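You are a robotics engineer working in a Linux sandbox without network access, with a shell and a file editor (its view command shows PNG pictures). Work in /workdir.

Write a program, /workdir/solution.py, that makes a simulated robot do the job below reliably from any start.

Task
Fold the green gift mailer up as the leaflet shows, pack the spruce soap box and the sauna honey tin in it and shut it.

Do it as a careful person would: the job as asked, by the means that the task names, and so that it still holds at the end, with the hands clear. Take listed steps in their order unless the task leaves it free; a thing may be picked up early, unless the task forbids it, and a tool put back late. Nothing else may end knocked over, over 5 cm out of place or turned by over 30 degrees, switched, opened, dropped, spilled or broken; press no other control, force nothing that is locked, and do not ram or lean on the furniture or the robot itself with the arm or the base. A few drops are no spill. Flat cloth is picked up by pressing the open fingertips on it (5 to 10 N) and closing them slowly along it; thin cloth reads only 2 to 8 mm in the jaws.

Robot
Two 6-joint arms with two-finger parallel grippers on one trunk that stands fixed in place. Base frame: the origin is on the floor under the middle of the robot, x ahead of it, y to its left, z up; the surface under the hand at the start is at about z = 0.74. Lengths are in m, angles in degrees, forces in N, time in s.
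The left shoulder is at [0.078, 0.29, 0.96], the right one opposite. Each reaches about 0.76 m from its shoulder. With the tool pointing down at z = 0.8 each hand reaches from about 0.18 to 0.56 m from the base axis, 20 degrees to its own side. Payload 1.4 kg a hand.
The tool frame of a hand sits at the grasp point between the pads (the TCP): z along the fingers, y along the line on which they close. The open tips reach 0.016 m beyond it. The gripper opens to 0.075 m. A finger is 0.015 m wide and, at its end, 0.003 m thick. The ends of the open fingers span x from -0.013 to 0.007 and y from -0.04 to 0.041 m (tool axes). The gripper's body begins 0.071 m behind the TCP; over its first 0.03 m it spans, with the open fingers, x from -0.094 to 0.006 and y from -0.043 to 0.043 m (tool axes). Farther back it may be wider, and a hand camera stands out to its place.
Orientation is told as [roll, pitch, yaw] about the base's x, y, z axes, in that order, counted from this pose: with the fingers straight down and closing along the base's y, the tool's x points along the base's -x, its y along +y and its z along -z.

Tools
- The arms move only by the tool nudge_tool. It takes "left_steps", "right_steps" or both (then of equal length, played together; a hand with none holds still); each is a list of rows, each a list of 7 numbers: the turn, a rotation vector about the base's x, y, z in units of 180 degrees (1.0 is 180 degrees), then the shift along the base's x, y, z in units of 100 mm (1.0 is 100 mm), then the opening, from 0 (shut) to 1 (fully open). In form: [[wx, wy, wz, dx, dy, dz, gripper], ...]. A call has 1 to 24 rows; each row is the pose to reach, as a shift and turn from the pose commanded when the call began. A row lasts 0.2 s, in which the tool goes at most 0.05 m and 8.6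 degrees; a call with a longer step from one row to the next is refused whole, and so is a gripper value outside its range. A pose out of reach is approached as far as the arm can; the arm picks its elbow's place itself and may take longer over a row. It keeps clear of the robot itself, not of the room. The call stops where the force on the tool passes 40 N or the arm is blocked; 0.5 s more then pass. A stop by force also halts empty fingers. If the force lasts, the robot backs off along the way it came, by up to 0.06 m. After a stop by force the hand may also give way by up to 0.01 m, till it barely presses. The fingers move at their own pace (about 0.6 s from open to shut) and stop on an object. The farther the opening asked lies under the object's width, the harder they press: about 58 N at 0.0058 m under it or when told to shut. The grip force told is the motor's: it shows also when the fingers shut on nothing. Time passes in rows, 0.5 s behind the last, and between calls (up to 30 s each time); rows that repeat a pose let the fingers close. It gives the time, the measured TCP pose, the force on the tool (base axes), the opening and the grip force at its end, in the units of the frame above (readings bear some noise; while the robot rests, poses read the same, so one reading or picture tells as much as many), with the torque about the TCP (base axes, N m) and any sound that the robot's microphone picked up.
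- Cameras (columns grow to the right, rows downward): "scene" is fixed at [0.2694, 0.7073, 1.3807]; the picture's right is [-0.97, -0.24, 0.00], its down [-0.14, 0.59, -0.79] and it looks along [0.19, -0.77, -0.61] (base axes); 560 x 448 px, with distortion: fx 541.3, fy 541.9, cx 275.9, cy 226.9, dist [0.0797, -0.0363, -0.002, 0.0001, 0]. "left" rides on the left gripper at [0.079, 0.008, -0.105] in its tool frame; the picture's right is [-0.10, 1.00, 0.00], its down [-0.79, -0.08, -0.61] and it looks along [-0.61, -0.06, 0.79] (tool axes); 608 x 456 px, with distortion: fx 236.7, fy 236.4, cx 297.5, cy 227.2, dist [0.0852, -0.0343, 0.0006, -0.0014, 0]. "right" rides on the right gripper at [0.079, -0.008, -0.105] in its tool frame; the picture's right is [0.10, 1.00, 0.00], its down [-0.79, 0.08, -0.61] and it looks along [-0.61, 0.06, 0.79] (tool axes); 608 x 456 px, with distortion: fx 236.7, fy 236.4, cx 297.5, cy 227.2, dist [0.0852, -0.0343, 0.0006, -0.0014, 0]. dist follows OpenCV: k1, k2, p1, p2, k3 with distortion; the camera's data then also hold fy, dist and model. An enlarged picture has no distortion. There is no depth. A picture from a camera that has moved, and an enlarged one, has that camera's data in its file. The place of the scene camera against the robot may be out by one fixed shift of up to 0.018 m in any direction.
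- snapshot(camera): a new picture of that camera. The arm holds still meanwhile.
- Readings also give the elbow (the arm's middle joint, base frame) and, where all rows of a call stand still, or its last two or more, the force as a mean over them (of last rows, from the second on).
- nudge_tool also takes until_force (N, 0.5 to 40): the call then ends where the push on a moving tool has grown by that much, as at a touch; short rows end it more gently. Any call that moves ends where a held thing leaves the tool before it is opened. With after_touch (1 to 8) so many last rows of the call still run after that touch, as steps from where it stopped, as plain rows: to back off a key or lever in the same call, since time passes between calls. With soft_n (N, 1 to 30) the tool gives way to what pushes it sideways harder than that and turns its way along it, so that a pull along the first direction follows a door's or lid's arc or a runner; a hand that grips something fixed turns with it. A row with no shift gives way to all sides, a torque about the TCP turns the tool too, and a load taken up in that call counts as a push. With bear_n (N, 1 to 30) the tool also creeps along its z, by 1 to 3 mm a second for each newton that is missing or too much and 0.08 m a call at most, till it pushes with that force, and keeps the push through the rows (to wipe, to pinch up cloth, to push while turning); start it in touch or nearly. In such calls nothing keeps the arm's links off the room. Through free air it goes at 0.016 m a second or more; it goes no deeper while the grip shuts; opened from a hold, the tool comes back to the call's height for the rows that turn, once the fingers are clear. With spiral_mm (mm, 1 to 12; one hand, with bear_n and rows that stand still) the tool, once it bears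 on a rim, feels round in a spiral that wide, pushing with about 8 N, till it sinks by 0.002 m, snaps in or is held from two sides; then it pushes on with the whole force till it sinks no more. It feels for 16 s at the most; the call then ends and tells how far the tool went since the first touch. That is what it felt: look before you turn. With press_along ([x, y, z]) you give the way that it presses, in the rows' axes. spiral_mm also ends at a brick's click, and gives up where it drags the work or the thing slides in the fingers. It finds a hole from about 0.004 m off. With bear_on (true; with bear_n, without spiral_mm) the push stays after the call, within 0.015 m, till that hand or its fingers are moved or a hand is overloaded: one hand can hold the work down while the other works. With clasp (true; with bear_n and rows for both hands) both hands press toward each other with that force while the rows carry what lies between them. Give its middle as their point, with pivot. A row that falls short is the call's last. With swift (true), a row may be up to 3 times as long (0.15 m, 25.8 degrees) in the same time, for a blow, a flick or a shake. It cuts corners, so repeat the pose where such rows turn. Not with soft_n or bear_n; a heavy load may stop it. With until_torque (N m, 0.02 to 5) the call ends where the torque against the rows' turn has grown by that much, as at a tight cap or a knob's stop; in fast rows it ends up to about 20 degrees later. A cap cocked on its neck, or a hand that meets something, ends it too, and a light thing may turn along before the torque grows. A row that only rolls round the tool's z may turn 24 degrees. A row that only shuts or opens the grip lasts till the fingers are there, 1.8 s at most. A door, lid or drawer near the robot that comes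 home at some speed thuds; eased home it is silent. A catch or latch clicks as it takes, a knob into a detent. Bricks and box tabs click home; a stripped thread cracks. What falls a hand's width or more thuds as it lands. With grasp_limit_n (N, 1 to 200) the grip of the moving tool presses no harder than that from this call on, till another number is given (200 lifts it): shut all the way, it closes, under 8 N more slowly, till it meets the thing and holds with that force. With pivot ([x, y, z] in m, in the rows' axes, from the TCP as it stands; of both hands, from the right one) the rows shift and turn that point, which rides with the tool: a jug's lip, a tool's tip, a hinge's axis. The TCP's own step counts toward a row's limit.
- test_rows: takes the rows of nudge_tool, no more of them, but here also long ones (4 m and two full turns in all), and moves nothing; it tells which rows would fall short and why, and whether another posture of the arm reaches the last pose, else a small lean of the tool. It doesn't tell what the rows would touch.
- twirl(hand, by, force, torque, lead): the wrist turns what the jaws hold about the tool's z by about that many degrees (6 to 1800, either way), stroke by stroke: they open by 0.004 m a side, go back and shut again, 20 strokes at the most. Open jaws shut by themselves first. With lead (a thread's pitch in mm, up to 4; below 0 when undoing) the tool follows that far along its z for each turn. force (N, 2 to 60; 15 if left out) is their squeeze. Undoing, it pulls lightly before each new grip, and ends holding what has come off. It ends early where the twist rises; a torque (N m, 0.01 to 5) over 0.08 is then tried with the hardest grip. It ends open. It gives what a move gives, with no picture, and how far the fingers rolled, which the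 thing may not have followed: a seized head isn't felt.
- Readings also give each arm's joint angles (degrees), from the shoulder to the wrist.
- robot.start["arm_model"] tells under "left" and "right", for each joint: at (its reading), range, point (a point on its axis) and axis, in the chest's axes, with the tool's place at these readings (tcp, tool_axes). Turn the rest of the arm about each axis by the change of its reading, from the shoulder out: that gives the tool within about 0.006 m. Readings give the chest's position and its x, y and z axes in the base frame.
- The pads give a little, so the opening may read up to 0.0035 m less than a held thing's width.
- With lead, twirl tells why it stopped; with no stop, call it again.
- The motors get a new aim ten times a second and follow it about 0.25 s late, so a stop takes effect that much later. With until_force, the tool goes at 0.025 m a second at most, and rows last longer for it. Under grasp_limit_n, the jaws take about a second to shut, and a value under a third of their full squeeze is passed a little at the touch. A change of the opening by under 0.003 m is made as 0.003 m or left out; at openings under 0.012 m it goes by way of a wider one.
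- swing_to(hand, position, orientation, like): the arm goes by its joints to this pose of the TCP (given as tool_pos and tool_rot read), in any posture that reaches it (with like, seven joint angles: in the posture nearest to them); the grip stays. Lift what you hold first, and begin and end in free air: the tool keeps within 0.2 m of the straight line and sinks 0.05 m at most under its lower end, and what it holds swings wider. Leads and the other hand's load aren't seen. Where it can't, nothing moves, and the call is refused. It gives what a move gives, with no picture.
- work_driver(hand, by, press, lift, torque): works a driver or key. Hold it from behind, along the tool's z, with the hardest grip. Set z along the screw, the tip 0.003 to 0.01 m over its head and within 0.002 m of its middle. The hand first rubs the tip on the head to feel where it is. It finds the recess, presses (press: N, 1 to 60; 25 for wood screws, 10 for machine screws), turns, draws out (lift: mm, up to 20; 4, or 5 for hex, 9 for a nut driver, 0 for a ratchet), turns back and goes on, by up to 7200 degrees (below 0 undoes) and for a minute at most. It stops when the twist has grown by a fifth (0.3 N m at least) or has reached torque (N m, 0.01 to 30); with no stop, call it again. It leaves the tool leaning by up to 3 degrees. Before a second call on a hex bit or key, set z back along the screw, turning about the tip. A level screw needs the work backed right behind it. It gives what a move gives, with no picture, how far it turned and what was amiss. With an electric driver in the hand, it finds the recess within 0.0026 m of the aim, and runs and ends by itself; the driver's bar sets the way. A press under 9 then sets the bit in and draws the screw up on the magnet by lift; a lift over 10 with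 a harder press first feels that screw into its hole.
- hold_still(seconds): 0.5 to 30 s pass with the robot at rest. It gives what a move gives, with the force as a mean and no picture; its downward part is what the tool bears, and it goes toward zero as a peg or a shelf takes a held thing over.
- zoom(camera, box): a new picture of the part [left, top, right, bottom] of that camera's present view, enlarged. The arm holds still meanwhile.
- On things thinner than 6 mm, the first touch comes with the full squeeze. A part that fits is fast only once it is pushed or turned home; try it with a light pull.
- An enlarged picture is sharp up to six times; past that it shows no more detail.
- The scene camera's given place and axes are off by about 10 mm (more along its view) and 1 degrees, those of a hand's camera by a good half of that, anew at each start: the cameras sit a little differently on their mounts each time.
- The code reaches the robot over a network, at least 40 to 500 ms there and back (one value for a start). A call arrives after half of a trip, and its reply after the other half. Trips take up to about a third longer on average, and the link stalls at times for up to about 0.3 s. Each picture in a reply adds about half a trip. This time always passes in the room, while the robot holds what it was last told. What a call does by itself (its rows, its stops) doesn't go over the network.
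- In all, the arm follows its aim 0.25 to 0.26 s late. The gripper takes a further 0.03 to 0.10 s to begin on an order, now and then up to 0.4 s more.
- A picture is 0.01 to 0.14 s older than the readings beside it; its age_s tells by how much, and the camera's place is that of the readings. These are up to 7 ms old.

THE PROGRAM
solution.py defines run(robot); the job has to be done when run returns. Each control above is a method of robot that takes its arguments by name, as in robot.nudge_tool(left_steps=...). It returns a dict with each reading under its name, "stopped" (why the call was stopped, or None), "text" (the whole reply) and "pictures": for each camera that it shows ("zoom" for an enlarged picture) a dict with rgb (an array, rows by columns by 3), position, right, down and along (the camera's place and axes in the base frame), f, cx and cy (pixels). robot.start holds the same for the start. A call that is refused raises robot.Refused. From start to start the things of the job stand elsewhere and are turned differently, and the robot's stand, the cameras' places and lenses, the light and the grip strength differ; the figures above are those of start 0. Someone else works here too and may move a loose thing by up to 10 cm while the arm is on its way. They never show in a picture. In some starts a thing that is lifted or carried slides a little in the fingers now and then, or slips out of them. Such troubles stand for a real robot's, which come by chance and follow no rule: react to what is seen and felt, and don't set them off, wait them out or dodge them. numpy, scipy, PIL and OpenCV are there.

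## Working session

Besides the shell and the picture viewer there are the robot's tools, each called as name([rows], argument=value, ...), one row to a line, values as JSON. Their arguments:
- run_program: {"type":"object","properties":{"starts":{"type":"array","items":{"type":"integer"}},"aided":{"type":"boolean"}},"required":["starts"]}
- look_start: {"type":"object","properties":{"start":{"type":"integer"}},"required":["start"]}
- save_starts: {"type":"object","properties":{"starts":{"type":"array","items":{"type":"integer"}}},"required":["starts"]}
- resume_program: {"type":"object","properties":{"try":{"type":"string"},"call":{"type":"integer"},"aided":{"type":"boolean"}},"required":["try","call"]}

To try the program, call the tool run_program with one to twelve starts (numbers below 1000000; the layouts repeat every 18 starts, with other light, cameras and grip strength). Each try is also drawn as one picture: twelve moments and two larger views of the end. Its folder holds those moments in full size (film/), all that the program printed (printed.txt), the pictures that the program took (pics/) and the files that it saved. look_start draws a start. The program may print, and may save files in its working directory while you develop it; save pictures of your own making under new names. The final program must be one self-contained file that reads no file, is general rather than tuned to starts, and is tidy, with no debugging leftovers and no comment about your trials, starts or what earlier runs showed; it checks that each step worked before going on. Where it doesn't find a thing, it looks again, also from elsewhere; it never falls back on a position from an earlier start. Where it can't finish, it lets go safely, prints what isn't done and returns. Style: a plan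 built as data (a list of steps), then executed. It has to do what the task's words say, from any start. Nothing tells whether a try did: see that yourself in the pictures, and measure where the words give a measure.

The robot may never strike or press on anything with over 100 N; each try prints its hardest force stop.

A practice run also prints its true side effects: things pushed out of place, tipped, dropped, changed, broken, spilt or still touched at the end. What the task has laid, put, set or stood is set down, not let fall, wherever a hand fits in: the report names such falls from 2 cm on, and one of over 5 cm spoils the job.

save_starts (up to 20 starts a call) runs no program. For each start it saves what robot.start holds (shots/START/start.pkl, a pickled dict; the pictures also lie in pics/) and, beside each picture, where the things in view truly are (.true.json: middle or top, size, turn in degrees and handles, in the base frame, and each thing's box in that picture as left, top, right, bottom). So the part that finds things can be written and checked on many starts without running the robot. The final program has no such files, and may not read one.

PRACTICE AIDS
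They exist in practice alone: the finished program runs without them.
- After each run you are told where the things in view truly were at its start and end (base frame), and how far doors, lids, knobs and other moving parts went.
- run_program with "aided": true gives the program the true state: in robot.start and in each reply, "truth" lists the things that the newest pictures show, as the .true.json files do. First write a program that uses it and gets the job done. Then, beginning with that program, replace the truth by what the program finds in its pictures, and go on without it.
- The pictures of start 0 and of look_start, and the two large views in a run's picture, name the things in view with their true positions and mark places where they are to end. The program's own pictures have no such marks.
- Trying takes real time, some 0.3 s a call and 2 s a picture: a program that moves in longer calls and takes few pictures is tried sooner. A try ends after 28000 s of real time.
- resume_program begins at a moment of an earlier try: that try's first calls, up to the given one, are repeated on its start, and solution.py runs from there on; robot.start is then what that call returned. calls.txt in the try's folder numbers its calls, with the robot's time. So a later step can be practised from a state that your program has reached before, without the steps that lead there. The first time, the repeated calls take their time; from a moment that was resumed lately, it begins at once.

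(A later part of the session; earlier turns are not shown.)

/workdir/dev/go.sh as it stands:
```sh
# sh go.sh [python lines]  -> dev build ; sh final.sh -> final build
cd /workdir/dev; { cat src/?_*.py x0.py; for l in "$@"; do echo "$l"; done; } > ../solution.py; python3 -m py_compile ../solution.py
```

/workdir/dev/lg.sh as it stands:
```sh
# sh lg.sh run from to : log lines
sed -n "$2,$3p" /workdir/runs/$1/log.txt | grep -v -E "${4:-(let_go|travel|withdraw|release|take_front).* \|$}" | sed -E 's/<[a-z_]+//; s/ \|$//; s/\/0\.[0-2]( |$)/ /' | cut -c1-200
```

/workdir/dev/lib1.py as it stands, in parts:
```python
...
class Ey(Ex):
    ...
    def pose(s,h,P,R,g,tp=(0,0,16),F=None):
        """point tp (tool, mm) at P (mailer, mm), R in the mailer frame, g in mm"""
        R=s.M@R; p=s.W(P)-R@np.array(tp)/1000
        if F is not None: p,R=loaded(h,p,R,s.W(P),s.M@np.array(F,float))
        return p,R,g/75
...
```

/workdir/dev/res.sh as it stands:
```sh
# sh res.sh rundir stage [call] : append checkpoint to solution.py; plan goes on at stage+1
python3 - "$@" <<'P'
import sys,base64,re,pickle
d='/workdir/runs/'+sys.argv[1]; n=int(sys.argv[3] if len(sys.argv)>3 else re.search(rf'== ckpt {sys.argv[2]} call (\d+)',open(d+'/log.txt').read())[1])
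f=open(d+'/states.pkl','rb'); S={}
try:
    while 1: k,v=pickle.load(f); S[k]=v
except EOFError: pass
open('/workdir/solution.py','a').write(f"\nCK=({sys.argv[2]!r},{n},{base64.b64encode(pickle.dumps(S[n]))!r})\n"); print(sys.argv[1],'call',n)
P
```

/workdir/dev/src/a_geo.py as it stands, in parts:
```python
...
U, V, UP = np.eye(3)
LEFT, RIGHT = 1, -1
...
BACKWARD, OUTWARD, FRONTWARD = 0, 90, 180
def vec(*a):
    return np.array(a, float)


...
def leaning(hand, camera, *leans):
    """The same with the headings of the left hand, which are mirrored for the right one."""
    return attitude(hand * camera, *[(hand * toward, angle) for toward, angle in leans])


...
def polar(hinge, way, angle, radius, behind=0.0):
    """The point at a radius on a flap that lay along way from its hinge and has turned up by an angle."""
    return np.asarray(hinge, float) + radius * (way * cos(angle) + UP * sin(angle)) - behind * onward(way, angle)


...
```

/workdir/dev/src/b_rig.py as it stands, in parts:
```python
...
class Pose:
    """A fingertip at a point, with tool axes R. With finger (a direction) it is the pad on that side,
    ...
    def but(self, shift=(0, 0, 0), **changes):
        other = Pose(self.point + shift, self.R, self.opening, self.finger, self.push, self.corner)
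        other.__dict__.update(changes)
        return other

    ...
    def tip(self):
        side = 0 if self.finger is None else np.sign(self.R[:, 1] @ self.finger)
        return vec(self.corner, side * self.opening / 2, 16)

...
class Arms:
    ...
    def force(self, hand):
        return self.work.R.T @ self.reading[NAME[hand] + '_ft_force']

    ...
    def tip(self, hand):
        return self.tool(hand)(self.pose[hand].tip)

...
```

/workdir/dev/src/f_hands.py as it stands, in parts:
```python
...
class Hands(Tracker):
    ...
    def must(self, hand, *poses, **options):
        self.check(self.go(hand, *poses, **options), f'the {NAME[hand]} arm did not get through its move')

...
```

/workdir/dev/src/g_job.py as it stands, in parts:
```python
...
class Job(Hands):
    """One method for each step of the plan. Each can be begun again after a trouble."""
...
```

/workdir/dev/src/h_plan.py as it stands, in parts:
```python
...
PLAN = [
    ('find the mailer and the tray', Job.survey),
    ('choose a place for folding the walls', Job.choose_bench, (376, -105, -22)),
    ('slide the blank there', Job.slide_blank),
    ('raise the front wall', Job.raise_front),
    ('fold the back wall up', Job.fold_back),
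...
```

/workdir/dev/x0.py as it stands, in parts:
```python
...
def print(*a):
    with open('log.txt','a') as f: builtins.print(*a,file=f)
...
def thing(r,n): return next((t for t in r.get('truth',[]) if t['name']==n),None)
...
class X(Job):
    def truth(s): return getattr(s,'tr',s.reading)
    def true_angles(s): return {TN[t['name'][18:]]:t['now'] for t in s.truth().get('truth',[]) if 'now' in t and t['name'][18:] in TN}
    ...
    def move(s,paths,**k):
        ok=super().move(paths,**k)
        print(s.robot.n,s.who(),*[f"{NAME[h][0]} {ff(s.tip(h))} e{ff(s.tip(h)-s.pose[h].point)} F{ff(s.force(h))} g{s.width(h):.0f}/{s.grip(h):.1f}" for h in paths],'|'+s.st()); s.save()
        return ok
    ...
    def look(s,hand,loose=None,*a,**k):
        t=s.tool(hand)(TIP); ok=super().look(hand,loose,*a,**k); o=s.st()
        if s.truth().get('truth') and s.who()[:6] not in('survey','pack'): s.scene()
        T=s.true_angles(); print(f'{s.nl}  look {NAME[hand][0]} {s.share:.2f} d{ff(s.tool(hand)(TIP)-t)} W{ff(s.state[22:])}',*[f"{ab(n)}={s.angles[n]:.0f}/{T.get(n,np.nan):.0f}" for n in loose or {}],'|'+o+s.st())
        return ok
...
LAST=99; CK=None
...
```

```bash
cd /workdir/dev; sh lg.sh 077_start7 8 100 "(let_go|withdraw|release|travel).* \|$"
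```

```text
8  look l 0.98 d-6,3,0 W253,-130,8
== ckpt 0 call 8 t=7.9 find the mailer and the tray | 251,-126,0,10,0
bench 376,-105,-22 tray 369,269,6
11  look l 0.97 d1,3,1 W253,-132,8
13 pin l 28,117,6 e0,-1,0 F0,0,1 g24 
14 pin l 27,117,5 e-1,-1,-1 F-2,3,12 g24 
16  look r 0.84 d1,-4,1 W251,-129,9
18 pin r 27,-119,6 e-1,-1,0 F0,-1,1 g24 
19 pin r 26,-119,4 e-2,-1,-1 F0,0,8 g24 
20 drag l 27,120,2 e-1,2,-3 F-7,-1,7 g23 r 32,-115,4 e4,3,-1 F-2,-2,3 g24/0.1 | M(331,-90,1,-18,0)
21 drag l 27,119,2 e-2,3,-3 F-7,1,9 g23 r 30,-117,5 e8,6,-1 F2,1,-1 g24/0.0
22 drag l 24,120,6 e-3,1,-1 F5,-1,-2 g24 r 31,-117,10 e1,0,0 F-2,-1,0 g24/0.0
27  look r 0.92 d37,10,-1 W332,-99,-20
31  look l 0.88 d2,-1,0 W331,-97,-20
33 pin l -28,119,6 e0,1,0 F0,0,2 g24 
34 pin l -29,119,4 e-1,1,-1 F1,0,11 g24 
36  look r 0.88 d0,-1,1 W330,-97,-20
38 pin r 28,-120,6 e0,-2,-1 F-1,-1,2 g24 
39 pin r 29,-121,4 e1,-3,-1 F1,-2,9 g24 
40 drag l -34,121,4 e-6,3,-1 F-7,-1,8 g24 r 29,-123,4 e1,-5,-1 F-4,-1,6 g25/1.0 | M(363,-94,0,-20,0)
41 drag l -31,120,3 e-11,7,-2 F-7,0,10 g24 r 28,-121,4 e1,-11,-2 F-2,-2,6 g24/0.8
42 drag l -37,122,7 e-6,2,-1 F4,-1,-1 g24 r 28,-123,8 e0,-2,-1 F2,2,-2 g24/0.1
47  look r 0.92 d11,4,-1 W364,-104,-22
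51  look l 0.85 d2,0,0 W362,-103,-22
53 pin l -28,119,7 e0,1,1 F-1,0,2 g24 
54 pin l -28,120,4 e0,2,-1 F-2,1,9 g24 
56  look r 0.86 d-1,-1,1 W362,-103,-21
58 pin r 29,-121,6 e1,-3,0 F0,-2,2 g24 
59 pin r 29,-121,4 e1,-3,-1 F1,1,12 g24 
60 drag l -32,122,4 e-4,4,-1 F-6,-2,8 g24 r 24,-124,4 e-4,-6,-1 F-6,-1,9 g24/0.1 | M(370,-95,0,-20,0)
61 drag l -31,121,4 e-9,8,-2 F-6,1,11 g24 r 25,-122,4 e-8,-12,-1 F-6,-4,10 g24/0.1
62 drag l -36,122,7 e-5,1,-1 F4,-1,-2 g24 r 19,-127,8 e-5,-5,-1 F2,1,-2 g24/0.0
67  look r 0.93 d8,2,-1 W369,-104,-22
== ckpt 2 call 68 t=96.7 slide the blank there | 370,-95,0,-20,0
70  look r 0.95 d1,1,2 W368,-105,-22
72 pin r 99,-9,9 e-1,1,1 F0,0,2 g64 
73 pin r 98,-13,3 e-2,-3,-4 F-1,-3,26 g64 
75  look l 0.99 d-1,-3,1 W369,-104,-22 S=-0/nan
77 lift_edge l -122,64,2 e-1,2,1 F0,0,6 g40 
78 lift_edge l -110,65,4 e4,3,3 F-8,0,1 g41/3.0
79 lift_edge l -110,65,3 e4,3,4 F-6,1,2 g41/1.9
80 lift_edge l -127,61,25 e-1,-1,0 F0,0,1 g66 
81  look l 1.05 d-1,-2,0 W370,-103,-23 S=0/nan F=-0/0
83 lift_edge l -124,62,2 e-3,0,1 F-1,0,5 g40 
84 lift_edge l -110,63,4 e4,1,3 F-8,0,1 g41/3.0
85 lift_edge l -111,63,3 e3,1,5 F-5,-1,3 g41/2.5 | M(373,-94,1,-21,0)
86 lift_edge l -127,61,24 e-1,-1,-1 F-1,1,2 g66 
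87  look l 0.99 d0,-1,0 W371,-103,-23 S=0/nan F=-0/0
89 lift_edge l -123,63,2 e-2,1,1 F-1,0,8 g40 
90 lift_edge l -110,64,5 e4,2,4 F-8,1,2 g41/2.1
91 lift_edge l -111,64,3 e3,2,5 F-5,-1,2 g41/2.5
92 lift_edge l -128,62,25 e-2,0,0 F-3,2,0 g66 
93  look l 1.01 d-1,-1,0 W372,-102,-23 S=0/nan F=-0/0
Trouble in the step "raise the front wall": the front edge slips off the finger.
101  look r 0.95 d-1,3,0 W371,-104,-24
103 pin r 101,-10,8 e1,0,0 F-1,0,2 g64 
104 pin r 98,-15,2 e-2,-5,-5 F2,-2,26 g64 
106  look l 1.00 d1,-2,0 W372,-102,-24 S=0/nan
108 lift_edge l -122,63,3 e-1,1,2 F0,-2,9 g40 
109 lift_edge l -111,63,4 e3,1,3 F-8,1,0 g41/2.8
110 lift_edge l -111,64,4 e3,2,5 F-6,-1,2 g41/2.7
111 lift_edge l -126,61,24 e0,-1,-1 F-1,1,1 g66 
112  look l 0.96 d-1,-1,0 W373,-102,-24 S=0/nan F=-0/0
114 lift_edge l -122,62,2 e-1,0,1 F0,0,7 g40 
115 lift_edge l -110,64,4 e4,2,3 F-9,1,2 g41/2.4
```

```bash
cd /workdir/dev; cat > lifts.py <<'E'
import sys,re,glob
for d in sorted(glob.glob(f'../runs/{sys.argv[1]}_*')):
    cur=[]
    for l in open(d+'/log.txt'):
        m=re.match(r'(\d+) lift_edge<(\w+) (\w) (\S+) e(\S+) F(\S+) \S+ \|(.*)',l)
        if m: cur.append(m)
        elif cur:
            k=0 if cur[0][2]=='tip_up' else 1
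            print(d[-7:],cur[0][1],cur[0][2][:3],cur[0][3],' | '.join(f"{c[4].split(',')[k]},{c[4].split(',')[2]} e{c[5].split(',')[2]} F{c[6].split(',')[k]},{c[6].split(',')[2]}" for c in cur[:-1]),'=>',re.sub(r'M\(.*,(\d+)\)',r'tilt\1',cur[-1][7])); cur=[]
E
python3 lifts.py 077 | grep -v "start7 1[0-9][0-9]"
```

```text
start15 57 tip l -120,2 e1 F-1,4 | -121,2 e2 F-2,5 | -111,3 e4 F-9,1 | -111,2 e5 F-9,3 => 
start15 64 tip l -122,2 e1 F-1,2 | -121,1 e2 F0,6 | -110,2 e3 F-7,0 | -110,2 e5 F-4,2 => 
start15 71 tip l -123,1 e0 F-1,4 | -123,1 e2 F-1,6 | -111,2 e3 F-9,1 | -111,1 e4 F-9,5 =>  tilt2
start15 91 tip l -122,2 e1 F0,4 | -122,2 e2 F-1,8 | -110,4 e5 F-9,1 | -110,2 e5 F-6,2 =>  B=15 lo=3 ro=3 tilt15
start15 224 lif l 226,1 e1 F2,5 | 226,1 e2 F1,7 | 214,2 e3 F10,3 | 214,1 e5 F9,9 =>  li=12 lt=5
start15 275 lif r -228,0 e0 F1,2 | -227,-1 e0 F-2,8 | -215,0 e1 F-9,6 | -214,0 e0 F-8,-2 | -215,0 e2 F-9,10 => 
start15 284 lif r -227,0 e0 F-1,3 | -227,-1 e0 F-2,10 | -216,0 e1 F-10,6 | -216,0 e0 F-8,1 | -215,0 e2 F-10,9 => 
start15 293 lif r -226,1 e1 F-1,1 | -226,0 e1 F-1,2 | -226,-1 e2 F0,7 | -223,-1 e1 F-13,19 | -216,0 e1 F-7,4 | -216,-1 e3 F-9,16 =>  ri=8 rt=9
_start2 58 tip l -120,3 e2 F-1,6 | -112,4 e3 F-9,1 | -112,3 e5 F-7,3 => 
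_start2 64 tip l -120,3 e2 F1,8 | -110,4 e3 F-10,1 | -111,3 e4 F-8,5 =>  B=14 lo=3 ro=3 tilt14
_start2 196 lif l 226,0 e-1 F1,2 | 226,-1 e0 F0,5 | 216,1 e2 F10,1 | 216,0 e3 F9,4 => 
_start2 204 lif l 226,0 e-1 F2,2 | 226,-1 e0 F0,1 | 226,-3 e0 F0,3 | 226,-3 e1 F2,6 | 216,-2 e2 F9,4 | 216,-2 e1 F9,2 | 216,-2 e3 F10,7 =>  li=14 lt=4
_start2 255 lif r -229,0 e-1 F-2,12 | -216,1 e0 F-6,2 | -215,0 e2 F-10,16 =>  ri=6 rt=12
_start3 58 tip l -121,2 e1 F0,5 | -112,5 e4 F-9,1 | -93,6 e8 F-3,1 => 
_start3 64 tip l -122,2 e1 F0,4 | -122,2 e3 F0,8 | -112,3 e3 F-11,4 | -112,2 e5 F-11,7 => 
_start3 71 tip l -122,2 e1 F0,7 | -111,4 e3 F-8,1 | -111,3 e5 F-5,2 =>  B=14 lo=3 ro=3 tilt14
_start3 201 lif l 226,0 e0 F1,1 | 225,0 e1 F3,4 | 225,-1 e2 F3,5 | 225,-1 e3 F2,8 | 213,0 e4 F9,5 | 213,0 e3 F7,8 | 213,0 e3 F5,3 | 213,0 e4 F6,8 =>  li=10 lt=6
_start3 213 lif l 218,1 e1 F1,1 | 218,0 e1 F0,2 | 218,-1 e1 F2,3 | 218,-2 e2 F1,6 | 210,-1 e3 F10,10 | 210,0 e3 F8,5 | 210,0 e2 F8,3 | 210,-1 e4 F10,5 => 
_start3 268 lif r -230,0 e0 F-1,1 | -230,-1 e0 F-1,8 | -215,0 e1 F-7,3 | -215,-1 e3 F-9,15 =>  ri=5 rt=12
_start4 166 tip l -116,3 e2 F1,3 | -116,2 e3 F-4,7 | -111,4 e4 F-9,0 | -111,3 e6 F-8,4 =>  B=2 tilt2
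_start4 173 tip l -116,4 e3 F0,7 | -111,5 e4 F-12,4 | -111,5 e7 F-9,5 => 
_start4 179 tip l -117,4 e3 F0,2 | -117,3 e4 F1,5 | -117,2 e4 F-1,5 | -110,3 e5 F-9,1 | -111,3 e8 F-5,10 =>  B=16 tilt16
_start4 314 lif l 226,2 e1 F1,1 | 225,0 e1 F1,1 | 225,-1 e2 F2,3 | 225,-1 e3 F1,4 | 225,-1 e4 F1,6 | 213,0 e5 F9,2 | 213,-1 e7 F8,8 =>  li=6 lt=10
_start4 325 lif l 216,2 e2 F1,2 | 216,2 e3 F1,1 | 216,1 e3 F0,1 | 216,-2 e2 F1,2 | 216,-2 e3 F1,8 | 209,-2 e4 F10,4 | 209,-1 e3 F8,2 | 209,-2 e5 F8,7 =>  lo=3
_start4 378 lif r -226,0 e0 F-2,5 | -226,-1 e0 F-3,13 | -216,0 e1 F-10,11 | -216,1 e1 F-9,7 | -215,1 e0 F-10,3 | -216,0 e2 F-9,13 =>  ri=19 rt=5
_start5 57 tip l -121,2 e1 F-1,4 | -121,2 e2 F-3,9 | -111,3 e3 F-10,2 | -111,2 e5 F-8,4 => 
_start5 64 tip l -122,2 e1 F1,6 | -110,4 e3 F-8,2 | -110,3 e4 F-6,1 =>  B=14 lo=3 ro=3 tilt14
_start5 192 lif l 224,1 e0 F0,1 | 225,-1 e0 F0,1 | 225,-1 e1 F1,6 | 216,0 e2 F10,5 | 216,0 e1 F9,4 | 216,-1 e4 F10,9 =>  li=18 lt=3
_start5 242 lif r -225,1 e0 F-1,2 | -226,0 e1 F0,6 | -214,0 e1 F-9,6 | -214,0 e0 F-8,1 | -214,0 e2 F-10,13 =>  ri=7 rt=13
_start6 57 tip l -121,3 e2 F0,6 | -112,4 e3 F-9,1 | -112,3 e5 F-8,5 =>  tilt0
_start6 63 tip l -122,2 e1 F1,6 | -111,4 e3 F-7,1 | -111,3 e4 F-7,3 =>  B=2
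_start6 69 tip l -121,3 e2 F0,9 | -111,4 e3 F-9,2 | -111,3 e5 F-10,5 =>  B=15 lo=3 ro=3 tilt15
_start6 198 lif l 225,0 e-1 F0,4 | 225,-1 e0 F2,8 | 215,0 e1 F9,6 | 215,1 e1 F9,3 | 215,0 e3 F10,6 =>  li=18 lt=4
_start6 246 lif r -225,0 e0 F-2,4 | -225,0 e1 F-3,15 | -222,0 e1 F-12,15 | -222,0 e0 F-13,12 | -213,2 e1 F-8,0 | -214,0 e2 F-8,15 =>  ri=12 rt=8
_start7 77 tip l -122,2 e1 F0,6 | -110,4 e3 F-8,1 | -110,3 e4 F-6,2 => 
_start7 83 tip l -124,2 e1 F-1,5 | -110,4 e3 F-8,1 | -111,3 e5 F-5,3 => 
_start7 89 tip l -123,2 e1 F-1,8 | -110,5 e4 F-8,2 | -111,3 e5 F-5,2 => 
_start9 58 tip l -120,0 e-1 F-2,4 | -120,0 e1 F-2,4 | -120,0 e2 F-1,5 | -120,0 e3 F-3,8 | -111,1 e4 F-11,4 | -110,1 e4 F-5,5 | -110,2 e3 F-2,3 | -111,1 e5 F-3,6 => 
_start9 69 tip l -122,1 e0 F0,2 | -121,0 e0 F-1,1 | -121,-1 e1 F-3,7 | -111,1 e3 F-10,1 | -110,0 e5 F-9,4 =>  B=15 tilt15
_start9 203 lif l 226,0 e0 F0,2 | 226,-1 e0 F3,4 | 227,-1 e1 F0,8 | 215,0 e2 F11,4 | 215,0 e1 F9,3 | 215,-1 e3 F9,8 =>  li=8 lt=11
_start9 213 lif l 218,1 e0 F0,2 | 217,-1 e0 F0,1 | 217,-2 e0 F2,4 | 217,-2 e2 F1,4 | 218,-3 e3 F1,10 | 211,-2 e4 F11,6 | 211,-2 e3 F11,5 | 210,-1 e2 F10,2 | 210,-2 e4 F10,7 =>  lt=11
_start9 269 lif r -226,1 e0 F-1,2 | -227,-1 e0 F-1,8 | -216,0 e1 F-9,5 | -215,0 e0 F-8,2 | -216,0 e2 F-10,12 =>  ri=5 rt=12
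```

```bash
cd /workdir/dev; cat > x1.py <<'E'
def exp(s):
    hinge=vec(54,62,0); mv=s.move; s.move=lambda *a,**k:Job.move(s,*a,**k)
    def B():
        m=thing(s.truth(),'green gift mailer'); A=s.true_angles(); return f"{A.get('back',np.nan):.1f}"+(f"/{A['front']:.1f}" if A.get('front',0)>0.4 else '')
    for lean,N,extra,op in ((12,5.5,0,40),(12,5.5,2,40),(12,3,0,40),(12,9,0,40),(6,5.5,0,70),(20,5.5,0,40),(20,3,0,40),(30,4,0,40),(12,5.5,-1,40),(6,3,0,70)):
        R=leaning(LEFT,OUTWARD,(FRONTWARD,lean)); p=Pose(polar(hinge,-U,0,168),R,op,-U); o=[]
        def rep(): t=s.tip(LEFT); F=s.force(LEFT); o.append(f"{t[0]:.0f},{t[2]:.1f} F{F[0]:.0f},{F[2]:.0f} B{B()}")
        s.must(LEFT,p.but((-10,0,20))); s.must(LEFT,p.but((-9,0,5)))
        for h in np.arange(2,-7,-1.0):
            s.must(LEFT,p.but((-9,0,h)),step=8)
            if s.force(LEFT)[2]>5: break
        rep(); q=p.but(push=N*U); s.must(LEFT,q.but((h-extra)*UP),step=8); rep()
        s.must(LEFT,q.but((h-extra-2.5)*UP)); rep()
        for d in (0,1.5,3,6,12): s.must(LEFT,q.but((h+d)*UP)); rep()
        s.must(LEFT,*[q.but((h+12)*UP)]*8); rep()
        print(lean,N,extra,op,'h',h,' | '.join(o))
        s.must(LEFT,p.but((-10,0,14)),p.but((-10,0,30)),p.but((12,0,30)),p.but((12,0,8))); s.must(LEFT,p.but((12,0,h+3.5))); s.must(LEFT,p.but((12,0,20)))
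        s.look(LEFT)
PLAN[3]=('exp',exp); LAST=3
E
sh go.sh "$(cat x1.py)"; grep -n -E "^7[4-7] " ../runs/077_start7/log.txt | cut -c1-80; sh res.sh 077_start7 2 77
```

```text
67:74 travel<approach l -130,65,26 e-4,3,1 F0,0,1 g67/0.1 |
68:75  look l 0.99 d-1,-3,1 W369,-104,-22 S=-0/nan |
69:77 lift_edge<tip_up l -122,64,2 e-1,2,1 F0,0,6 g40/0.2 |
077_start7 call 77
```

resume_program(try="077_start7", call=77, aided=true)

```text
start 7: the program crashed; ended at 324 s after 179 calls; force stops 0; side effects: gift box back is still touched; gift box lid is still touched; picture: runs/078_start7/film.png
truly, at the start (base frame, m): green gift mailer middle [0.251, -0.126, 0.741], turned -80.0 degrees; spruce soap box middle [0.311, 0.267, 0.753], turned -80.0 degrees; green gift mailer inside top [0.255, -0.125, 0.743], turned -80.0 degrees; sauna honey tin middle [0.403, 0.278, 0.753], turned -90.0 degrees; small order tray middle [0.356, 0.272, 0.745], turned -84.0 degrees; green gift mailer back wall middle [0.334, -0.111, 0.741], turned to -0.0 degrees (shut 90.0, open 0.0); green gift mailer right back ear middle [0.352, -0.218, 0.741], turned to 0.0 degrees (shut 90.0, open 0.0); green gift mailer lid middle [0.416, -0.096, 0.741], turned to -0.0 degrees (shut 90.0, open 0.0); green gift mailer left back ear middle [0.314, -0.004, 0.741], turned to 0.0 degrees (shut 90.0, open 0.0); green gift mailer right outer wall middle [0.272, -0.243, 0.741], turned to -0.0 degrees (shut 90.0, open 0.0); green gift mailer left outer wall middle [0.23, -0.008, 0.741], turned to -0.0 degrees (shut 90.0, open 0.0); green gift mailer right lid wing middle [0.434, -0.194, 0.741], turned to 0.0 degrees (shut 90.0, open 0.0); green gift mailer left inner wall middle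 [0.218, 0.058, 0.741], turned to 0.0 degrees (shut 90.0, open 0.0); green gift mailer front wall middle [0.168, -0.14, 0.741], turned to -0.0 degrees (shut 90.0, open 0.0); green gift mailer left lid wing middle [0.399, 0.002, 0.741], turned to 0.0 degrees (shut 90.0, open 0.0); green gift mailer right wall top middle [0.278, -0.276, 0.741], turned to 0.0 degrees (shut 90.0, open 0.0)
truly, at the end (base frame, m): green gift mailer middle [0.374, -0.093, 0.742], turned -112.0 degrees; spruce soap box middle [0.311, 0.267, 0.753], turned -80.0 degrees; green gift mailer inside top [0.378, -0.095, 0.743], turned -112.0 degrees; sauna honey tin middle [0.403, 0.278, 0.753], turned -90.0 degrees; green gift mailer back wall middle [0.453, -0.125, 0.741], turned to -0.0 degrees (shut 90.0, open 0.0); green gift mailer left front ear middle [0.337, 0.039, 0.742], turned to 0.0 degrees (shut 90.0, open 0.0); green gift mailer lid middle [0.53, -0.155, 0.741], turned to 0.0 degrees (shut 90.0, open 0.0); green gift mailer front wall middle [0.296, -0.062, 0.742], turned to -0.0 degrees (shut 90.0, open 0.0); green gift mailer right back ear middle [0.411, -0.225, 0.742], turned to 0.1 degrees (shut 90.0, open 0.0); green gift mailer left outer wall middle [0.418, 0.017, 0.742], turned to 0.5 degrees (shut 90.0, open 0.0); green gift mailer right lid wing middle [0.493, -0.248, 0.742], turned to 0.1 degrees (shut 90.0, open 0.0); green gift mailer left wall top middle [0.431, 0.049, 0.742], turned to 0.2 degrees (shut 90.0, open 0.0); green gift mailer left back ear middle [0.492, -0.023, 0.742], turned to 0.0 degrees (shut 90.0, open 0.0); green gift mailer left lid wing middle [0.567, -0.063, 0.742], turned to 0.1 degrees (shut 90.0, open 0.0); green gift mailer right outer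 wall middle [0.33, -0.204, 0.742], turned to 0.6 degrees (shut 90.0, open 0.0); green gift mailer tuck flap middle [0.603, -0.185, 0.741], turned to 0.0 degrees (shut 90.0, open 0.0)
truly, parts that move: green gift mailer back wall turns from 90 (shut) to 0 (open) degrees: -0 at the start, -0 to 3.8 on the way, -0 at the end; green gift mailer right back ear turns from 90 (shut) to 0 (open) degrees: 0 at the start, 0 to 0.1 on the way, 0.1 at the end; green gift mailer lid turns from 90 (shut) to 0 (open) degrees: -0 at the start, -0 to -0 on the way, 0 at the end; green gift mailer left back ear turns from 90 (shut) to 0 (open) degrees: 0 at the start, 0 to 0 on the way, 0 at the end; green gift mailer right outer wall turns from 90 (shut) to 0 (open) degrees: -0 at the start, -0 to 0.6 on the way, 0.6 at the end; green gift mailer left outer wall turns from 90 (shut) to 0 (open) degrees: -0 at the start, -0 to 0.6 on the way, 0.5 at the end; green gift mailer right lid wing turns from 90 (shut) to 0 (open) degrees: 0 at the start, 0 to 0.1 on the way, 0.1 at the end; green gift mailer left inner wall turns from 90 (shut) to 0 (open) degrees: 0 at the start, 0 to 0 on the way, 0 at the end
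Traceback (most recent call last):
  File "solution.py", line 1567, in run
    else: b.ckpt(k)
          ~~~~~~^^^
  File "solution.py", line 1539, in ckpt
    s.save()
    ~~~~~~^^
  File "solution.py", line 1537, in save
    with open('states.pkl','ab') as f: pickle.dump((s.robot.n,d),f)
                                       ~~~~~~~~~~~^^^^^^^^^^^^^^^^^
  File "solution.py", line 1550, in <lambda>
    pickle.dump=lambda o,f:_P(f).dump(o)
                           ~~~~~~~~~~^^^
AttributeError: Can't get local object 'exp.<locals>.<lambda>'
```

```bash
cd /workdir/dev; grep -v look ../runs/078_start7/log.txt | cut -c1-330; tail -3 ../runs/078_start7/printed.txt
```

```text
12 5.5 0 40 h 0.0 -122,2.1 F-3,7 B-0.0 | -111,3.2 F-9,1 B-0.0 | -111,2.7 F-9,6 B-0.0 | -110,3.5 F-7,-1 B-0.0 | -110,4.4 F-4,-3 B0.2 | -110,6.7 F-1,-1 B0.9 | -110,10.4 F-2,-3 B2.1 | -110,15.2 F-2,-3 B3.6/1.0 | -110,15.4 F-4,-2 B3.6/1.1
12 5.5 2 40 h 0.0 -125,1.5 F-1,6 B-0.0 | -112,2.5 F-9,4 B-0.0 | -112,2.2 F-9,6 B-0.0 | -111,3.7 F-3,-2 B0.1 | -111,5.0 F-5,-2 B0.6 | -111,7.0 F-3,-2 B1.3 | -110,9.4 F-3,-1 B2.1 | -110,15.1 F-5,-3 B3.6/1.0 | -110,15.6 F-6,-2 B3.8/1.1
12 3 0 40 h 1.0 -125,1.8 F-4,7 B-0.0 | -112,3.3 F-7,2 B-0.0 | -112,2.5 F-4,3 B-0.0 | -112,3.1 F-5,-2 B0.1 | -112,4.4 F-0,-2 B0.4 | -112,5.7 F-2,-2 B0.7 | -112,8.8 F-1,-2 B1.8 | -112,15.2 F-1,-2 B3.7/1.1 | -112,15.2 F-1,-2 B3.7/1.1
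12 9 0 40 h 2.0 -125,1.8 F-2,5 B-0.0 | -80,15.6 F-3,1 B-0.0 | -78,13.9 F-1,2 B-0.0 | -77,14.8 F1,-2 B-0.0 | -77,17.2 F2,-2 B-0.0 | -78,18.4 F1,-2 B-0.0 | -79,22.1 F1,-2 B-0.0 | -80,27.5 F1,-3 B-0.0 | -81,27.5 F0,-2 B-0.0
6 5.5 0 70 h -1.0 -123,0.9 F-2,6 B-0.0 | -110,2.9 F-11,0 B0.4 | -110,1.4 F-7,5 B0.0 | -110,2.2 F-2,-1 B0.0 | -110,4.2 F-1,-2 B0.7 | -110,5.7 F-5,-1 B1.2 | -110,8.1 F-2,-2 B2.0 | -109,13.9 F-4,-3 B3.7/1.0 | -109,14.2 F-4,-2 B3.7/1.0
20 5.5 0 40 h 0.0 -122,2.0 F-2,6 B-0.0 | -112,3.4 F-9,1 B-0.0 | -113,2.9 F-8,6 B-0.0 | -112,3.7 F-6,-0 B-0.0 | -112,5.5 F-5,-3 B0.5 | -112,7.0 F-5,-2 B1.0 | -112,9.8 F-3,-2 B2.0 | -112,16.1 F-3,-3 B3.7/1.2 | -112,16.1 F-3,-2 B3.7/1.2
20 3 0 40 h 1.0 -124,1.9 F-1,5 B-0.0 | -106,6.3 F-2,1 B-0.0 | -102,5.2 F0,3 B-0.0 | -101,7.0 F-1,-2 B-0.0 | -100,9.0 F2,-2 B-0.0 | -102,10.2 F1,-2 B-0.0 | -103,12.4 F-0,-2 B-0.0 | -102,18.7 F-0,-2 B-0.0 | -103,18.4 F-0,-2 B-0.0
30 4 0 40 h 1.0 -122,2.9 F-3,7 B-0.0 | -101,10.4 F-2,1 B-0.0 | -101,7.6 F-2,2 B-0.0 | -99,10.1 F-0,-3 B-0.0 | -99,12.1 F-0,-3 B-0.0 | -100,12.9 F2,-3 B-0.0 | -101,15.2 F-0,-3 B-0.0 | -101,21.5 F-0,-2 B-0.0 | -102,21.4 F-1,-2 B-0.0
12 5.5 -1 40 h -1.0 -123,0.9 F-2,5 B-0.0 | -93,8.9 F-3,1 B-0.0 | -90,7.6 F0,2 B-0.0 | -89,8.1 F0,-1 B-0.0 | -89,8.7 F0,-2 B-0.0 | -91,10.7 F0,-2 B-0.0 | -91,13.9 F3,-2 B-0.0 | -93,19.5 F-0,-2 B-0.0 | -93,19.7 F-0,-3 B-0.0
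6 3 0 70 h -2.0 -122,0.8 F-4,7 B-0.0 | -112,1.4 F-7,3 B-0.0 | -112,1.1 F-6,7 B-0.0 | -112,1.8 F-3,4 B-0.0 | -112,2.7 F-4,-1 B0.2 | -112,4.9 F-5,-0 B0.9 | -112,6.6 F-2,-2 B1.4 | -112,11.5 F-2,-3 B2.9/0.6 | -112,12.2 F-2,-2 B3.1/0.7
    pickle.dump=lambda o,f:_P(f).dump(o)
                           ~~~~~~~~~~^^^
AttributeError: Can't get local object 'exp.<locals>.<lambda>'
```

```bash
cd /workdir/dev; cat > x1.py <<'E'
def exp(s):
    hinge=vec(54,62,0); X.move=Job.move; way=-U
    def B():
        A=s.true_angles(); return f"{A.get('back',np.nan):.1f}"+(f"/{A['front']:.1f}" if A.get('front',0)>0.4 else '')
    A=(0.5,2,4,7,11,16,24,32,40,46,50,52)
    for lean,op,groups in [(12,40,[A[:n]]) for n in (3,5,5,6,7)]+[(12,40,[A[:1],A[1:2],A[2:3],A[3:5],A[5:6],A[6:7]]),(6,70,[A[:6]]),(6,70,[A[:7]]),(12,40,[A[:3],A[3:7],A[7:8],A[8:9],A[9:]])]:
        R=leaning(LEFT,OUTWARD,(FRONTWARD,lean)); o=[]
        def at(a,r=168): return Pose(polar(hinge,-U,a,r),R,op,-U)
        p=at(0)
        def rep(): t=s.tip(LEFT); F=s.force(LEFT); o.append(f"{t[0]:.0f},{t[2]:.1f}({np.degrees(np.arctan2(t[2]-3,54-t[0])):.1f}) F{F[0]:.0f},{F[2]:.0f} B{B()}")
        s.must(LEFT,p.but((-12,0,25)))
        for h in np.arange(1,-7,-1.5):
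            s.must(LEFT,p.but((-7,0,h)),step=8)
            if s.force(LEFT)[2]>5: break
        rep(); q=p.but(push=5.5*U); s.must(LEFT,q.but(h*UP),step=8); rep()
        s.must(LEFT,q.but((h-2.5)*UP)); rep(); pre=[q.but((h-1)*UP),q.but(h*UP)]
        for g in groups:
            s.must(LEFT,*pre,*[at(a).but(h*UP,push=polar((0,0,0),way,a,a/28-5.5,-1.2)) for a in g]); rep(); pre=[]
        print(lean,op,[g[-1] for g in groups],'h',h,' | '.join(o)); a=g[-1]
        s.must(LEFT,at(a*.6,165),at(a*.3,168),at(a*.3,182),p.but((-14,0,60)),p.but((12,0,60)),p.but((12,0,8))); s.must(LEFT,p.but((12,0,h+3.5))); s.must(LEFT,p.but((12,0,20)))
        s.look(LEFT)
PLAN[3]=('exp',exp); LAST=3
E
sh go.sh "$(cat x1.py)"; sh res.sh 077_start7 2 77
```

```text
077_start7 call 77
```

resume_program(try="077_start7", call=77, aided=true)

```text
start 7: the program ran to its end; ended at 252 s after 107 calls; force stops 0; side effects: gift box front is still touched; gift box back is still touched; gift box lid is still touched; picture: runs/079_start7/film.png
truly, at the start (base frame, m): green gift mailer middle [0.251, -0.126, 0.741], turned -80.0 degrees; spruce soap box middle [0.311, 0.267, 0.753], turned -80.0 degrees; green gift mailer inside top [0.255, -0.125, 0.743], turned -80.0 degrees; sauna honey tin middle [0.403, 0.278, 0.753], turned -90.0 degrees; small order tray middle [0.356, 0.272, 0.745], turned -84.0 degrees; green gift mailer back wall middle [0.334, -0.111, 0.741], turned to -0.0 degrees (shut 90.0, open 0.0); green gift mailer right back ear middle [0.352, -0.218, 0.741], turned to 0.0 degrees (shut 90.0, open 0.0); green gift mailer lid middle [0.416, -0.096, 0.741], turned to -0.0 degrees (shut 90.0, open 0.0); green gift mailer left back ear middle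 [0.314, -0.004, 0.741], turned to 0.0 degrees (shut 90.0, open 0.0); green gift mailer right outer wall middle [0.272, -0.243, 0.741], turned to -0.0 degrees (shut 90.0, open 0.0); green gift mailer left outer wall middle [0.23, -0.008, 0.741], turned to -0.0 degrees (shut 90.0, open 0.0); green gift mailer right lid wing middle [0.434, -0.194, 0.741], turned to 0.0 degrees (shut 90.0, open 0.0); green gift mailer left inner wall middle [0.218, 0.058, 0.741], turned to 0.0 degrees (shut 90.0, open 0.0); green gift mailer front wall middle [0.168, -0.14, 0.741], turned to -0.0 degrees (shut 90.0, open 0.0); green gift mailer left lid wing middle [0.399, 0.002, 0.741], turned to 0.0 degrees (shut 90.0, open 0.0); green gift mailer right wall top middle [0.278, -0.276, 0.741], turned to 0.0 degrees (shut 90.0, open 0.0)
truly, at the end (base frame, m): green gift mailer middle [0.375, -0.092, 0.749], turned -112.0 degrees; spruce soap box middle [0.311, 0.267, 0.753], turned -80.0 degrees; green gift mailer inside top [0.379, -0.094, 0.75], turned -112.0 degrees; sauna honey tin middle [0.403, 0.278, 0.753], turned -90.0 degrees; green gift mailer back wall middle [0.453, -0.124, 0.741], turned to 8.1 degrees (shut 90.0, open 0.0); green gift mailer left front ear middle [0.34, 0.039, 0.761], turned to -0.0 degrees (shut 90.0, open 0.0); green gift mailer front wall middle [0.298, -0.061, 0.761], turned to 0.8 degrees (shut 90.0, open 0.0); green gift mailer lid middle [0.53, -0.156, 0.741], turned to 0.0 degrees (shut 90.0, open 0.0); green gift mailer right back ear middle [0.41, -0.224, 0.742], turned to 0.0 degrees (shut 90.0, open 0.0); green gift mailer right lid wing middle [0.492, -0.248, 0.742], turned to 0.1 degrees (shut 90.0, open 0.0); green gift mailer left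 outer wall middle [0.42, 0.018, 0.75], turned to 1.4 degrees (shut 90.0, open 0.0); green gift mailer left back ear middle [0.493, -0.023, 0.742], turned to 0.0 degrees (shut 90.0, open 0.0); green gift mailer left wall top middle [0.433, 0.049, 0.751], turned to 0.2 degrees (shut 90.0, open 0.0); green gift mailer left lid wing middle [0.568, -0.064, 0.742], turned to 0.1 degrees (shut 90.0, open 0.0); green gift mailer right outer wall middle [0.33, -0.202, 0.75], turned to 1.5 degrees (shut 90.0, open 0.0); green gift mailer tuck flap middle [0.603, -0.186, 0.742], turned to 0.0 degrees (shut 90.0, open 0.0)
truly, parts that move: green gift mailer back wall turns from 90 (shut) to 0 (open) degrees: -0 at the start, -0 to 49 on the way, 8.1 at the end; green gift mailer right back ear turns from 90 (shut) to 0 (open) degrees: 0 at the start, 0 to 0.1 on the way, 0 at the end; green gift mailer lid turns from 90 (shut) to 0 (open) degrees: -0 at the start, -0 to 0.3 on the way, 0 at the end; green gift mailer left back ear turns from 90 (shut) to 0 (open) degrees: 0 at the start, -0.2 to 0 on the way, 0 at the end; green gift mailer right outer wall turns from 90 (shut) to 0 (open) degrees: -0 at the start, -0 to 3.1 on the way, 1.5 at the end; green gift mailer left outer wall turns from 90 (shut) to 0 (open) degrees: -0 at the start, -0 to 3.1 on the way, 1.4 at the end; green gift mailer right lid wing turns from 90 (shut) to 0 (open) degrees: 0 at the start, 0 to 0.1 on the way, 0.1 at the end; green gift mailer left inner wall turns from 90 (shut) to 0 (open) degrees: 0 at the start, 0 to 0 on the way, -0 at the end
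```

```bash
cd /workdir/dev; grep -v look ../runs/079_start7/log.txt | cut -c1-400; tail -3 ../runs/079_start7/printed.txt
```

```text
12 40 [4] h -0.5 -122,2.0(-0.3) F-1,7 B-0.0 | -111,3.4(0.1) F-9,2 B-0.0 | -111,2.6(-0.1) F-9,6 B-0.0 | -110,14.5(4.0) F-5,-2 B3.3/0.9
12 40 [11] h -0.5 -125,0.7(-0.8) F-4,9 B-0.0 | -111,2.9(-0.0) F-9,2 B-0.0 | -112,1.5(-0.5) F-6,4 B-0.0 | -108,34.4(10.9) F-4,-3 B9.6/3.7
12 40 [11] h 1.0 -122,1.7(-0.4) F-1,6 B-0.0 | -93,8.9(2.3) F-3,1 B-0.0 | -91,7.1(1.6) F-0,1 B-0.0 | -92,40.1(14.3) F-1,-2 B-0.0
12 40 [16] h 1.0 -124,1.7(-0.4) F-5,7 B-0.0 | -111,4.5(0.5) F-6,1 B0.3 | -111,2.7(-0.1) F-6,3 B-0.0 | -93,51.7(18.3) F-0,-2 B0.2
12 40 [24] h -0.5 -123,1.3(-0.5) F-1,7 B-0.0 | -111,3.0(0.0) F-7,2 B0.2 | -111,2.2(-0.3) F-6,6 B0.0 | -83,71.4(26.5) F0,-2 B0.1
12 40 [0.5, 2, 4, 11, 16, 24] h 1.0 -122,1.9(-0.3) F-2,5 B-0.0 | -112,4.3(0.5) F-9,1 B0.0 | -112,3.0(0.0) F-7,2 B-0.0 | -111,5.2(0.8) F-4,-3 B0.6 | -111,10.2(2.5) F-5,-3 B2.1 | -111,16.2(4.6) F-3,-3 B3.9/1.3 | -109,35.8(11.4) F-3,-2 B7.2/3.2 | -89,52.6(19.1) F1,-1 B0.1/0.5 | -83,73.4(27.3) F1,-2 B0.1/0.5
6 70 [16] h -0.5 -120,1.0(-0.6) F-2,6 B-0.0 | -111,2.1(-0.3) F-9,1 B0.1 | -111,1.5(-0.5) F-6,4 B-0.0 | -105,46.0(15.1) F-1,-2 B7.0/3.2
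6 70 [24] h -2.0 -122,0.5(-0.8) F-3,10 B-0.0 | -111,1.2(-0.6) F-7,1 B0.0 | -112,0.9(-0.7) F-4,7 B0.0 | -97,66.1(22.7) F-0,-2 B0.3
12 40 [4, 24, 32, 40, 52] h -0.5 -122,0.8(-0.7) F-2,8 B0.7 | -111,3.1(0.0) F-9,2 B1.0 | -111,1.5(-0.5) F-9,7 B0.6 | -110,14.7(4.1) F-4,-3 B4.7 | -98,68.7(23.4) F-4,-3 B21.6/5.9 | -87,88.8(31.3) F-2,-2 B29.3/5.9 | -73,108.0(39.6) F-6,0 B37.8/5.9 | -49,131.1(51.1) F-6,-1 B49.0/5.9
== ckpt 3 call 183 t=250.4 exp | B=8 375,-92,8,-22,8
DONE
```

```bash
cd /workdir/dev; cat > x1.py <<'E'
def exp(s):
    hinge=vec(54,62,0); X.move=Job.move; way=-U
    def B():
        A=s.true_angles(); return f"{A.get('back',np.nan):.1f}"+(f"/{A['front']:.1f}" if A.get('front',0)>0.05 else '')
    A=(0.5,2,4,7,11,16,24,32,40,46,50,52)
    for lean,op,Fz,N in [(12,40,20,5.5),(6,70,20,5.5),(12,40,12,5.5),(6,70,12,5.5),(12,40,28,5.5),(8,60,22,4),(12,40,5,5.5),(8,60,22,7)]:
        R=leaning(LEFT,OUTWARD,(FRONTWARD,lean)); o=[]
        def at(a,r=168): return Pose(polar(hinge,-U,a,r),R,op,-U)
        p=at(0)
        def rep(): t=s.tip(LEFT); F=s.force(LEFT); o.append(f"{t[0]:.0f},{t[2]:.1f}({np.degrees(np.arctan2(t[2]-3,54-t[0])):.1f}) F{F[0]:.0f},{F[2]:.0f} B{B()}")
        s.must(LEFT,p.but((-12,0,25)))
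        for h in np.arange(1,-7,-1.5):
            s.must(LEFT,p.but((-7,0,h)),step=8)
            if s.force(LEFT)[2]>7: break
        h-=1; rep(); q=p.but(push=N*U); s.must(LEFT,q.but(h*UP),step=8); rep(); P=0
        for _ in range(4):
            lack=Fz-s.force(LEFT)[2]
            if lack<2: break
            P+=0.6*lack; s.must(LEFT,p.but(h*UP,push=N*U-P*UP))
        rep()
        s.must(LEFT,p.but(h*UP,push=N*U-P/2*UP),q.but(h*UP),*[at(a).but(h*UP,push=polar((0,0,0),way,a,a/28-N,-1.2)) for a in A[:6]]); rep()
        s.must(LEFT,*[s.pose[LEFT]]*6); rep()
        print(lean,op,Fz,N,'h',h,'P',round(P),' | '.join(o)); a=16
        s.must(LEFT,at(a*.6,165),at(a*.3,168),at(a*.3,182),p.but((-14,0,60)),p.but((12,0,60)),p.but((12,0,8))); s.must(LEFT,*[p.but((12,0,h+2.5))]*8); s.must(LEFT,p.but((12,0,20)))
        s.look(LEFT)
PLAN[3]=('exp',exp); LAST=3
E
sh go.sh "$(cat x1.py)"; sh res.sh 077_start7 2 77
```

```text
077_start7 call 77
```

resume_program(try="077_start7", call=77, aided=true)

```text
start 7: the program ran to its end; ended at 262 s after 98 calls; force stops 0; side effects: gift box back is still touched; gift box lid is still touched; picture: runs/080_start7/film.png
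truly, at the start (base frame, m): green gift mailer middle [0.251, -0.126, 0.741], turned -80.0 degrees; spruce soap box middle [0.311, 0.267, 0.753], turned -80.0 degrees; green gift mailer inside top [0.255, -0.125, 0.743], turned -80.0 degrees; sauna honey tin middle [0.403, 0.278, 0.753], turned -90.0 degrees; small order tray middle [0.356, 0.272, 0.745], turned -84.0 degrees; green gift mailer back wall middle [0.334, -0.111, 0.741], turned to -0.0 degrees (shut 90.0, open 0.0); green gift mailer right back ear middle [0.352, -0.218, 0.741], turned to 0.0 degrees (shut 90.0, open 0.0); green gift mailer lid middle [0.416, -0.096, 0.741], turned to -0.0 degrees (shut 90.0, open 0.0); green gift mailer left back ear middle [0.314, -0.004, 0.741], turned to 0.0 degrees (shut 90.0, open 0.0); green gift mailer right outer wall middle [0.272, -0.243, 0.741], turned to -0.0 degrees (shut 90.0, open 0.0); green gift mailer left outer wall middle [0.23, -0.008, 0.741], turned to -0.0 degrees (shut 90.0, open 0.0); green gift mailer right lid wing middle [0.434, -0.194, 0.741], turned to 0.0 degrees (shut 90.0, open 0.0); green gift mailer left inner wall middle [0.218, 0.058, 0.741], turned to 0.0 degrees (shut 90.0, open 0.0); green gift mailer front wall middle [0.168, -0.14, 0.741], turned to -0.0 degrees (shut 90.0, open 0.0); green gift mailer left lid wing middle [0.399, 0.002, 0.741], turned to 0.0 degrees (shut 90.0, open 0.0); green gift mailer right wall top middle [0.278, -0.276, 0.741], turned to 0.0 degrees (shut 90.0, open 0.0)
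truly, at the end (base frame, m): green gift mailer middle [0.375, -0.092, 0.742], turned -112.0 degrees; spruce soap box middle [0.311, 0.267, 0.753], turned -80.0 degrees; green gift mailer inside top [0.378, -0.093, 0.743], turned -112.0 degrees; sauna honey tin middle [0.403, 0.278, 0.753], turned -90.0 degrees; green gift mailer back wall middle [0.453, -0.124, 0.741], turned to -0.0 degrees (shut 90.0, open 0.0); green gift mailer left front ear middle [0.339, 0.04, 0.742], turned to 0.0 degrees (shut 90.0, open 0.0); green gift mailer front wall middle [0.297, -0.06, 0.742], turned to -0.0 degrees (shut 90.0, open 0.0); green gift mailer lid middle [0.53, -0.156, 0.741], turned to 0.0 degrees (shut 90.0, open 0.0); green gift mailer right back ear middle [0.41, -0.224, 0.742], turned to 0.1 degrees (shut 90.0, open 0.0); green gift mailer left outer wall middle [0.42, 0.018, 0.742], turned to 0.0 degrees (shut 90.0, open 0.0); green gift mailer right lid wing middle [0.492, -0.248, 0.742], turned to 0.1 degrees (shut 90.0, open 0.0); green gift mailer left wall top middle [0.433, 0.049, 0.742], turned to 0.1 degrees (shut 90.0, open 0.0); green gift mailer left back ear middle [0.493, -0.023, 0.742], turned to 0.0 degrees (shut 90.0, open 0.0); green gift mailer left lid wing middle [0.568, -0.064, 0.742], turned to 0.1 degrees (shut 90.0, open 0.0); green gift mailer right outer wall middle [0.329, -0.202, 0.742], turned to 0.1 degrees (shut 90.0, open 0.0); green gift mailer tuck flap middle [0.603, -0.186, 0.741], turned to 0.0 degrees (shut 90.0, open 0.0)
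truly, parts that move: green gift mailer back wall turns from 90 (shut) to 0 (open) degrees: -0 at the start, -0 to 13.5 on the way, -0 at the end; green gift mailer right back ear turns from 90 (shut) to 0 (open) degrees: 0 at the start, 0 to 0.1 on the way, 0.1 at the end; green gift mailer lid turns from 90 (shut) to 0 (open) degrees: -0 at the start, -0 to 0.1 on the way, 0 at the end; green gift mailer left back ear turns from 90 (shut) to 0 (open) degrees: 0 at the start, 0 to 0 on the way, 0 at the end; green gift mailer right outer wall turns from 90 (shut) to 0 (open) degrees: -0 at the start, -0 to 1.8 on the way, 0.1 at the end; green gift mailer left outer wall turns from 90 (shut) to 0 (open) degrees: -0 at the start, -0 to 1.7 on the way, 0 at the end; green gift mailer right lid wing turns from 90 (shut) to 0 (open) degrees: 0 at the start, 0 to 0.1 on the way, 0.1 at the end; green gift mailer left inner wall turns from 90 (shut) to 0 (open) degrees: 0 at the start, 0 to 0 on the way, -0 at the end
```

```bash
cd /workdir/dev; grep -v look ../runs/080_start7/log.txt | cut -c1-400; tail -3 ../runs/080_start7/printed.txt
```

```text
12 40 20 5.5 h -1.5 P 10 -123,2.0(-0.3) F-3,9 B-0.0 | -111,3.0(-0.0) F-6,3 B0.0 | -113,0.9(-0.7) F-6,20 B-0.0 | -96,49.0(17.0) F1,-1 B0.3/0.2 | -95,49.6(17.4) F-0,-3 B0.1/0.2
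6 70 20 5.5 h -3.0 P 9 -120,0.5(-0.8) F2,11 B-0.0 | -111,1.2(-0.6) F-9,5 B-0.0 | -112,-0.2(-1.1) F-4,22 B-0.0 | -105,44.8(14.8) F-4,-3 B12.8/4.8 | -104,45.0(14.8) F-3,-3 B12.8/4.8
12 40 12 5.5 h -1.5 P 6 -123,0.9(-0.7) F-4,8 B0.0 | -112,1.8(-0.4) F-9,2 B0.0 | -113,0.6(-0.8) F-7,14 B0.0 | -96,49.3(17.1) F0,-1 B0.3/0.3 | -94,50.1(17.7) F-0,-1 B0.1/0.3
6 70 12 5.5 h -3.0 P 5 -120,0.7(-0.8) F1,10 B-0.0 | -112,1.0(-0.7) F-9,4 B0.0 | -113,0.6(-0.8) F-2,12 B-0.0 | -106,44.1(14.4) F-4,-2 B12.6/4.8 | -106,44.3(14.4) F-4,-3 B12.7/4.8
12 40 28 5.5 h -1.5 P 15 -123,1.2(-0.6) F-2,8 B-0.0 | -112,1.8(-0.4) F-10,3 B-0.0 | -115,-1.0(-1.4) F-5,29 B-0.0 | -106,45.8(14.9) F-4,-3 B12.4/4.9 | -95,48.8(17.1) F0,-2 B0.1/0.2
8 60 22 4 h -1.5 P 11 -121,0.9(-0.7) F-4,8 B-0.0 | -112,1.5(-0.5) F-8,4 B-0.0 | -114,-0.4(-1.2) F-3,24 B-0.0 | -102,46.1(15.5) F1,-2 B0.4/0.2 | -98,47.8(16.5) F-0,-2 B0.1/0.2
12 40 5 5.5 h -1.5 P 0 -123,1.1(-0.6) F-2,9 B-0.0 | -112,2.1(-0.3) F-10,3 B-0.0 | -112,2.1(-0.3) F-10,3 B-0.0 | -96,48.5(16.8) F1,-1 B0.3/0.3 | -94,49.5(17.4) F-0,-3 B0.1/0.3
8 60 22 7 h -1.5 P 12 -122,1.2(-0.6) F-1,8 B-0.0 | -111,1.9(-0.4) F-10,2 B-0.0 | -113,-0.2(-1.1) F-4,23 B-0.0 | -104,46.1(15.2) F-4,-2 B13.1/5.3 | -104,47.6(15.8) F-3,-2 B13.5/5.4
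== ckpt 3 call 174 t=260.1 exp | 373,-94,1,-21,0
DONE
```

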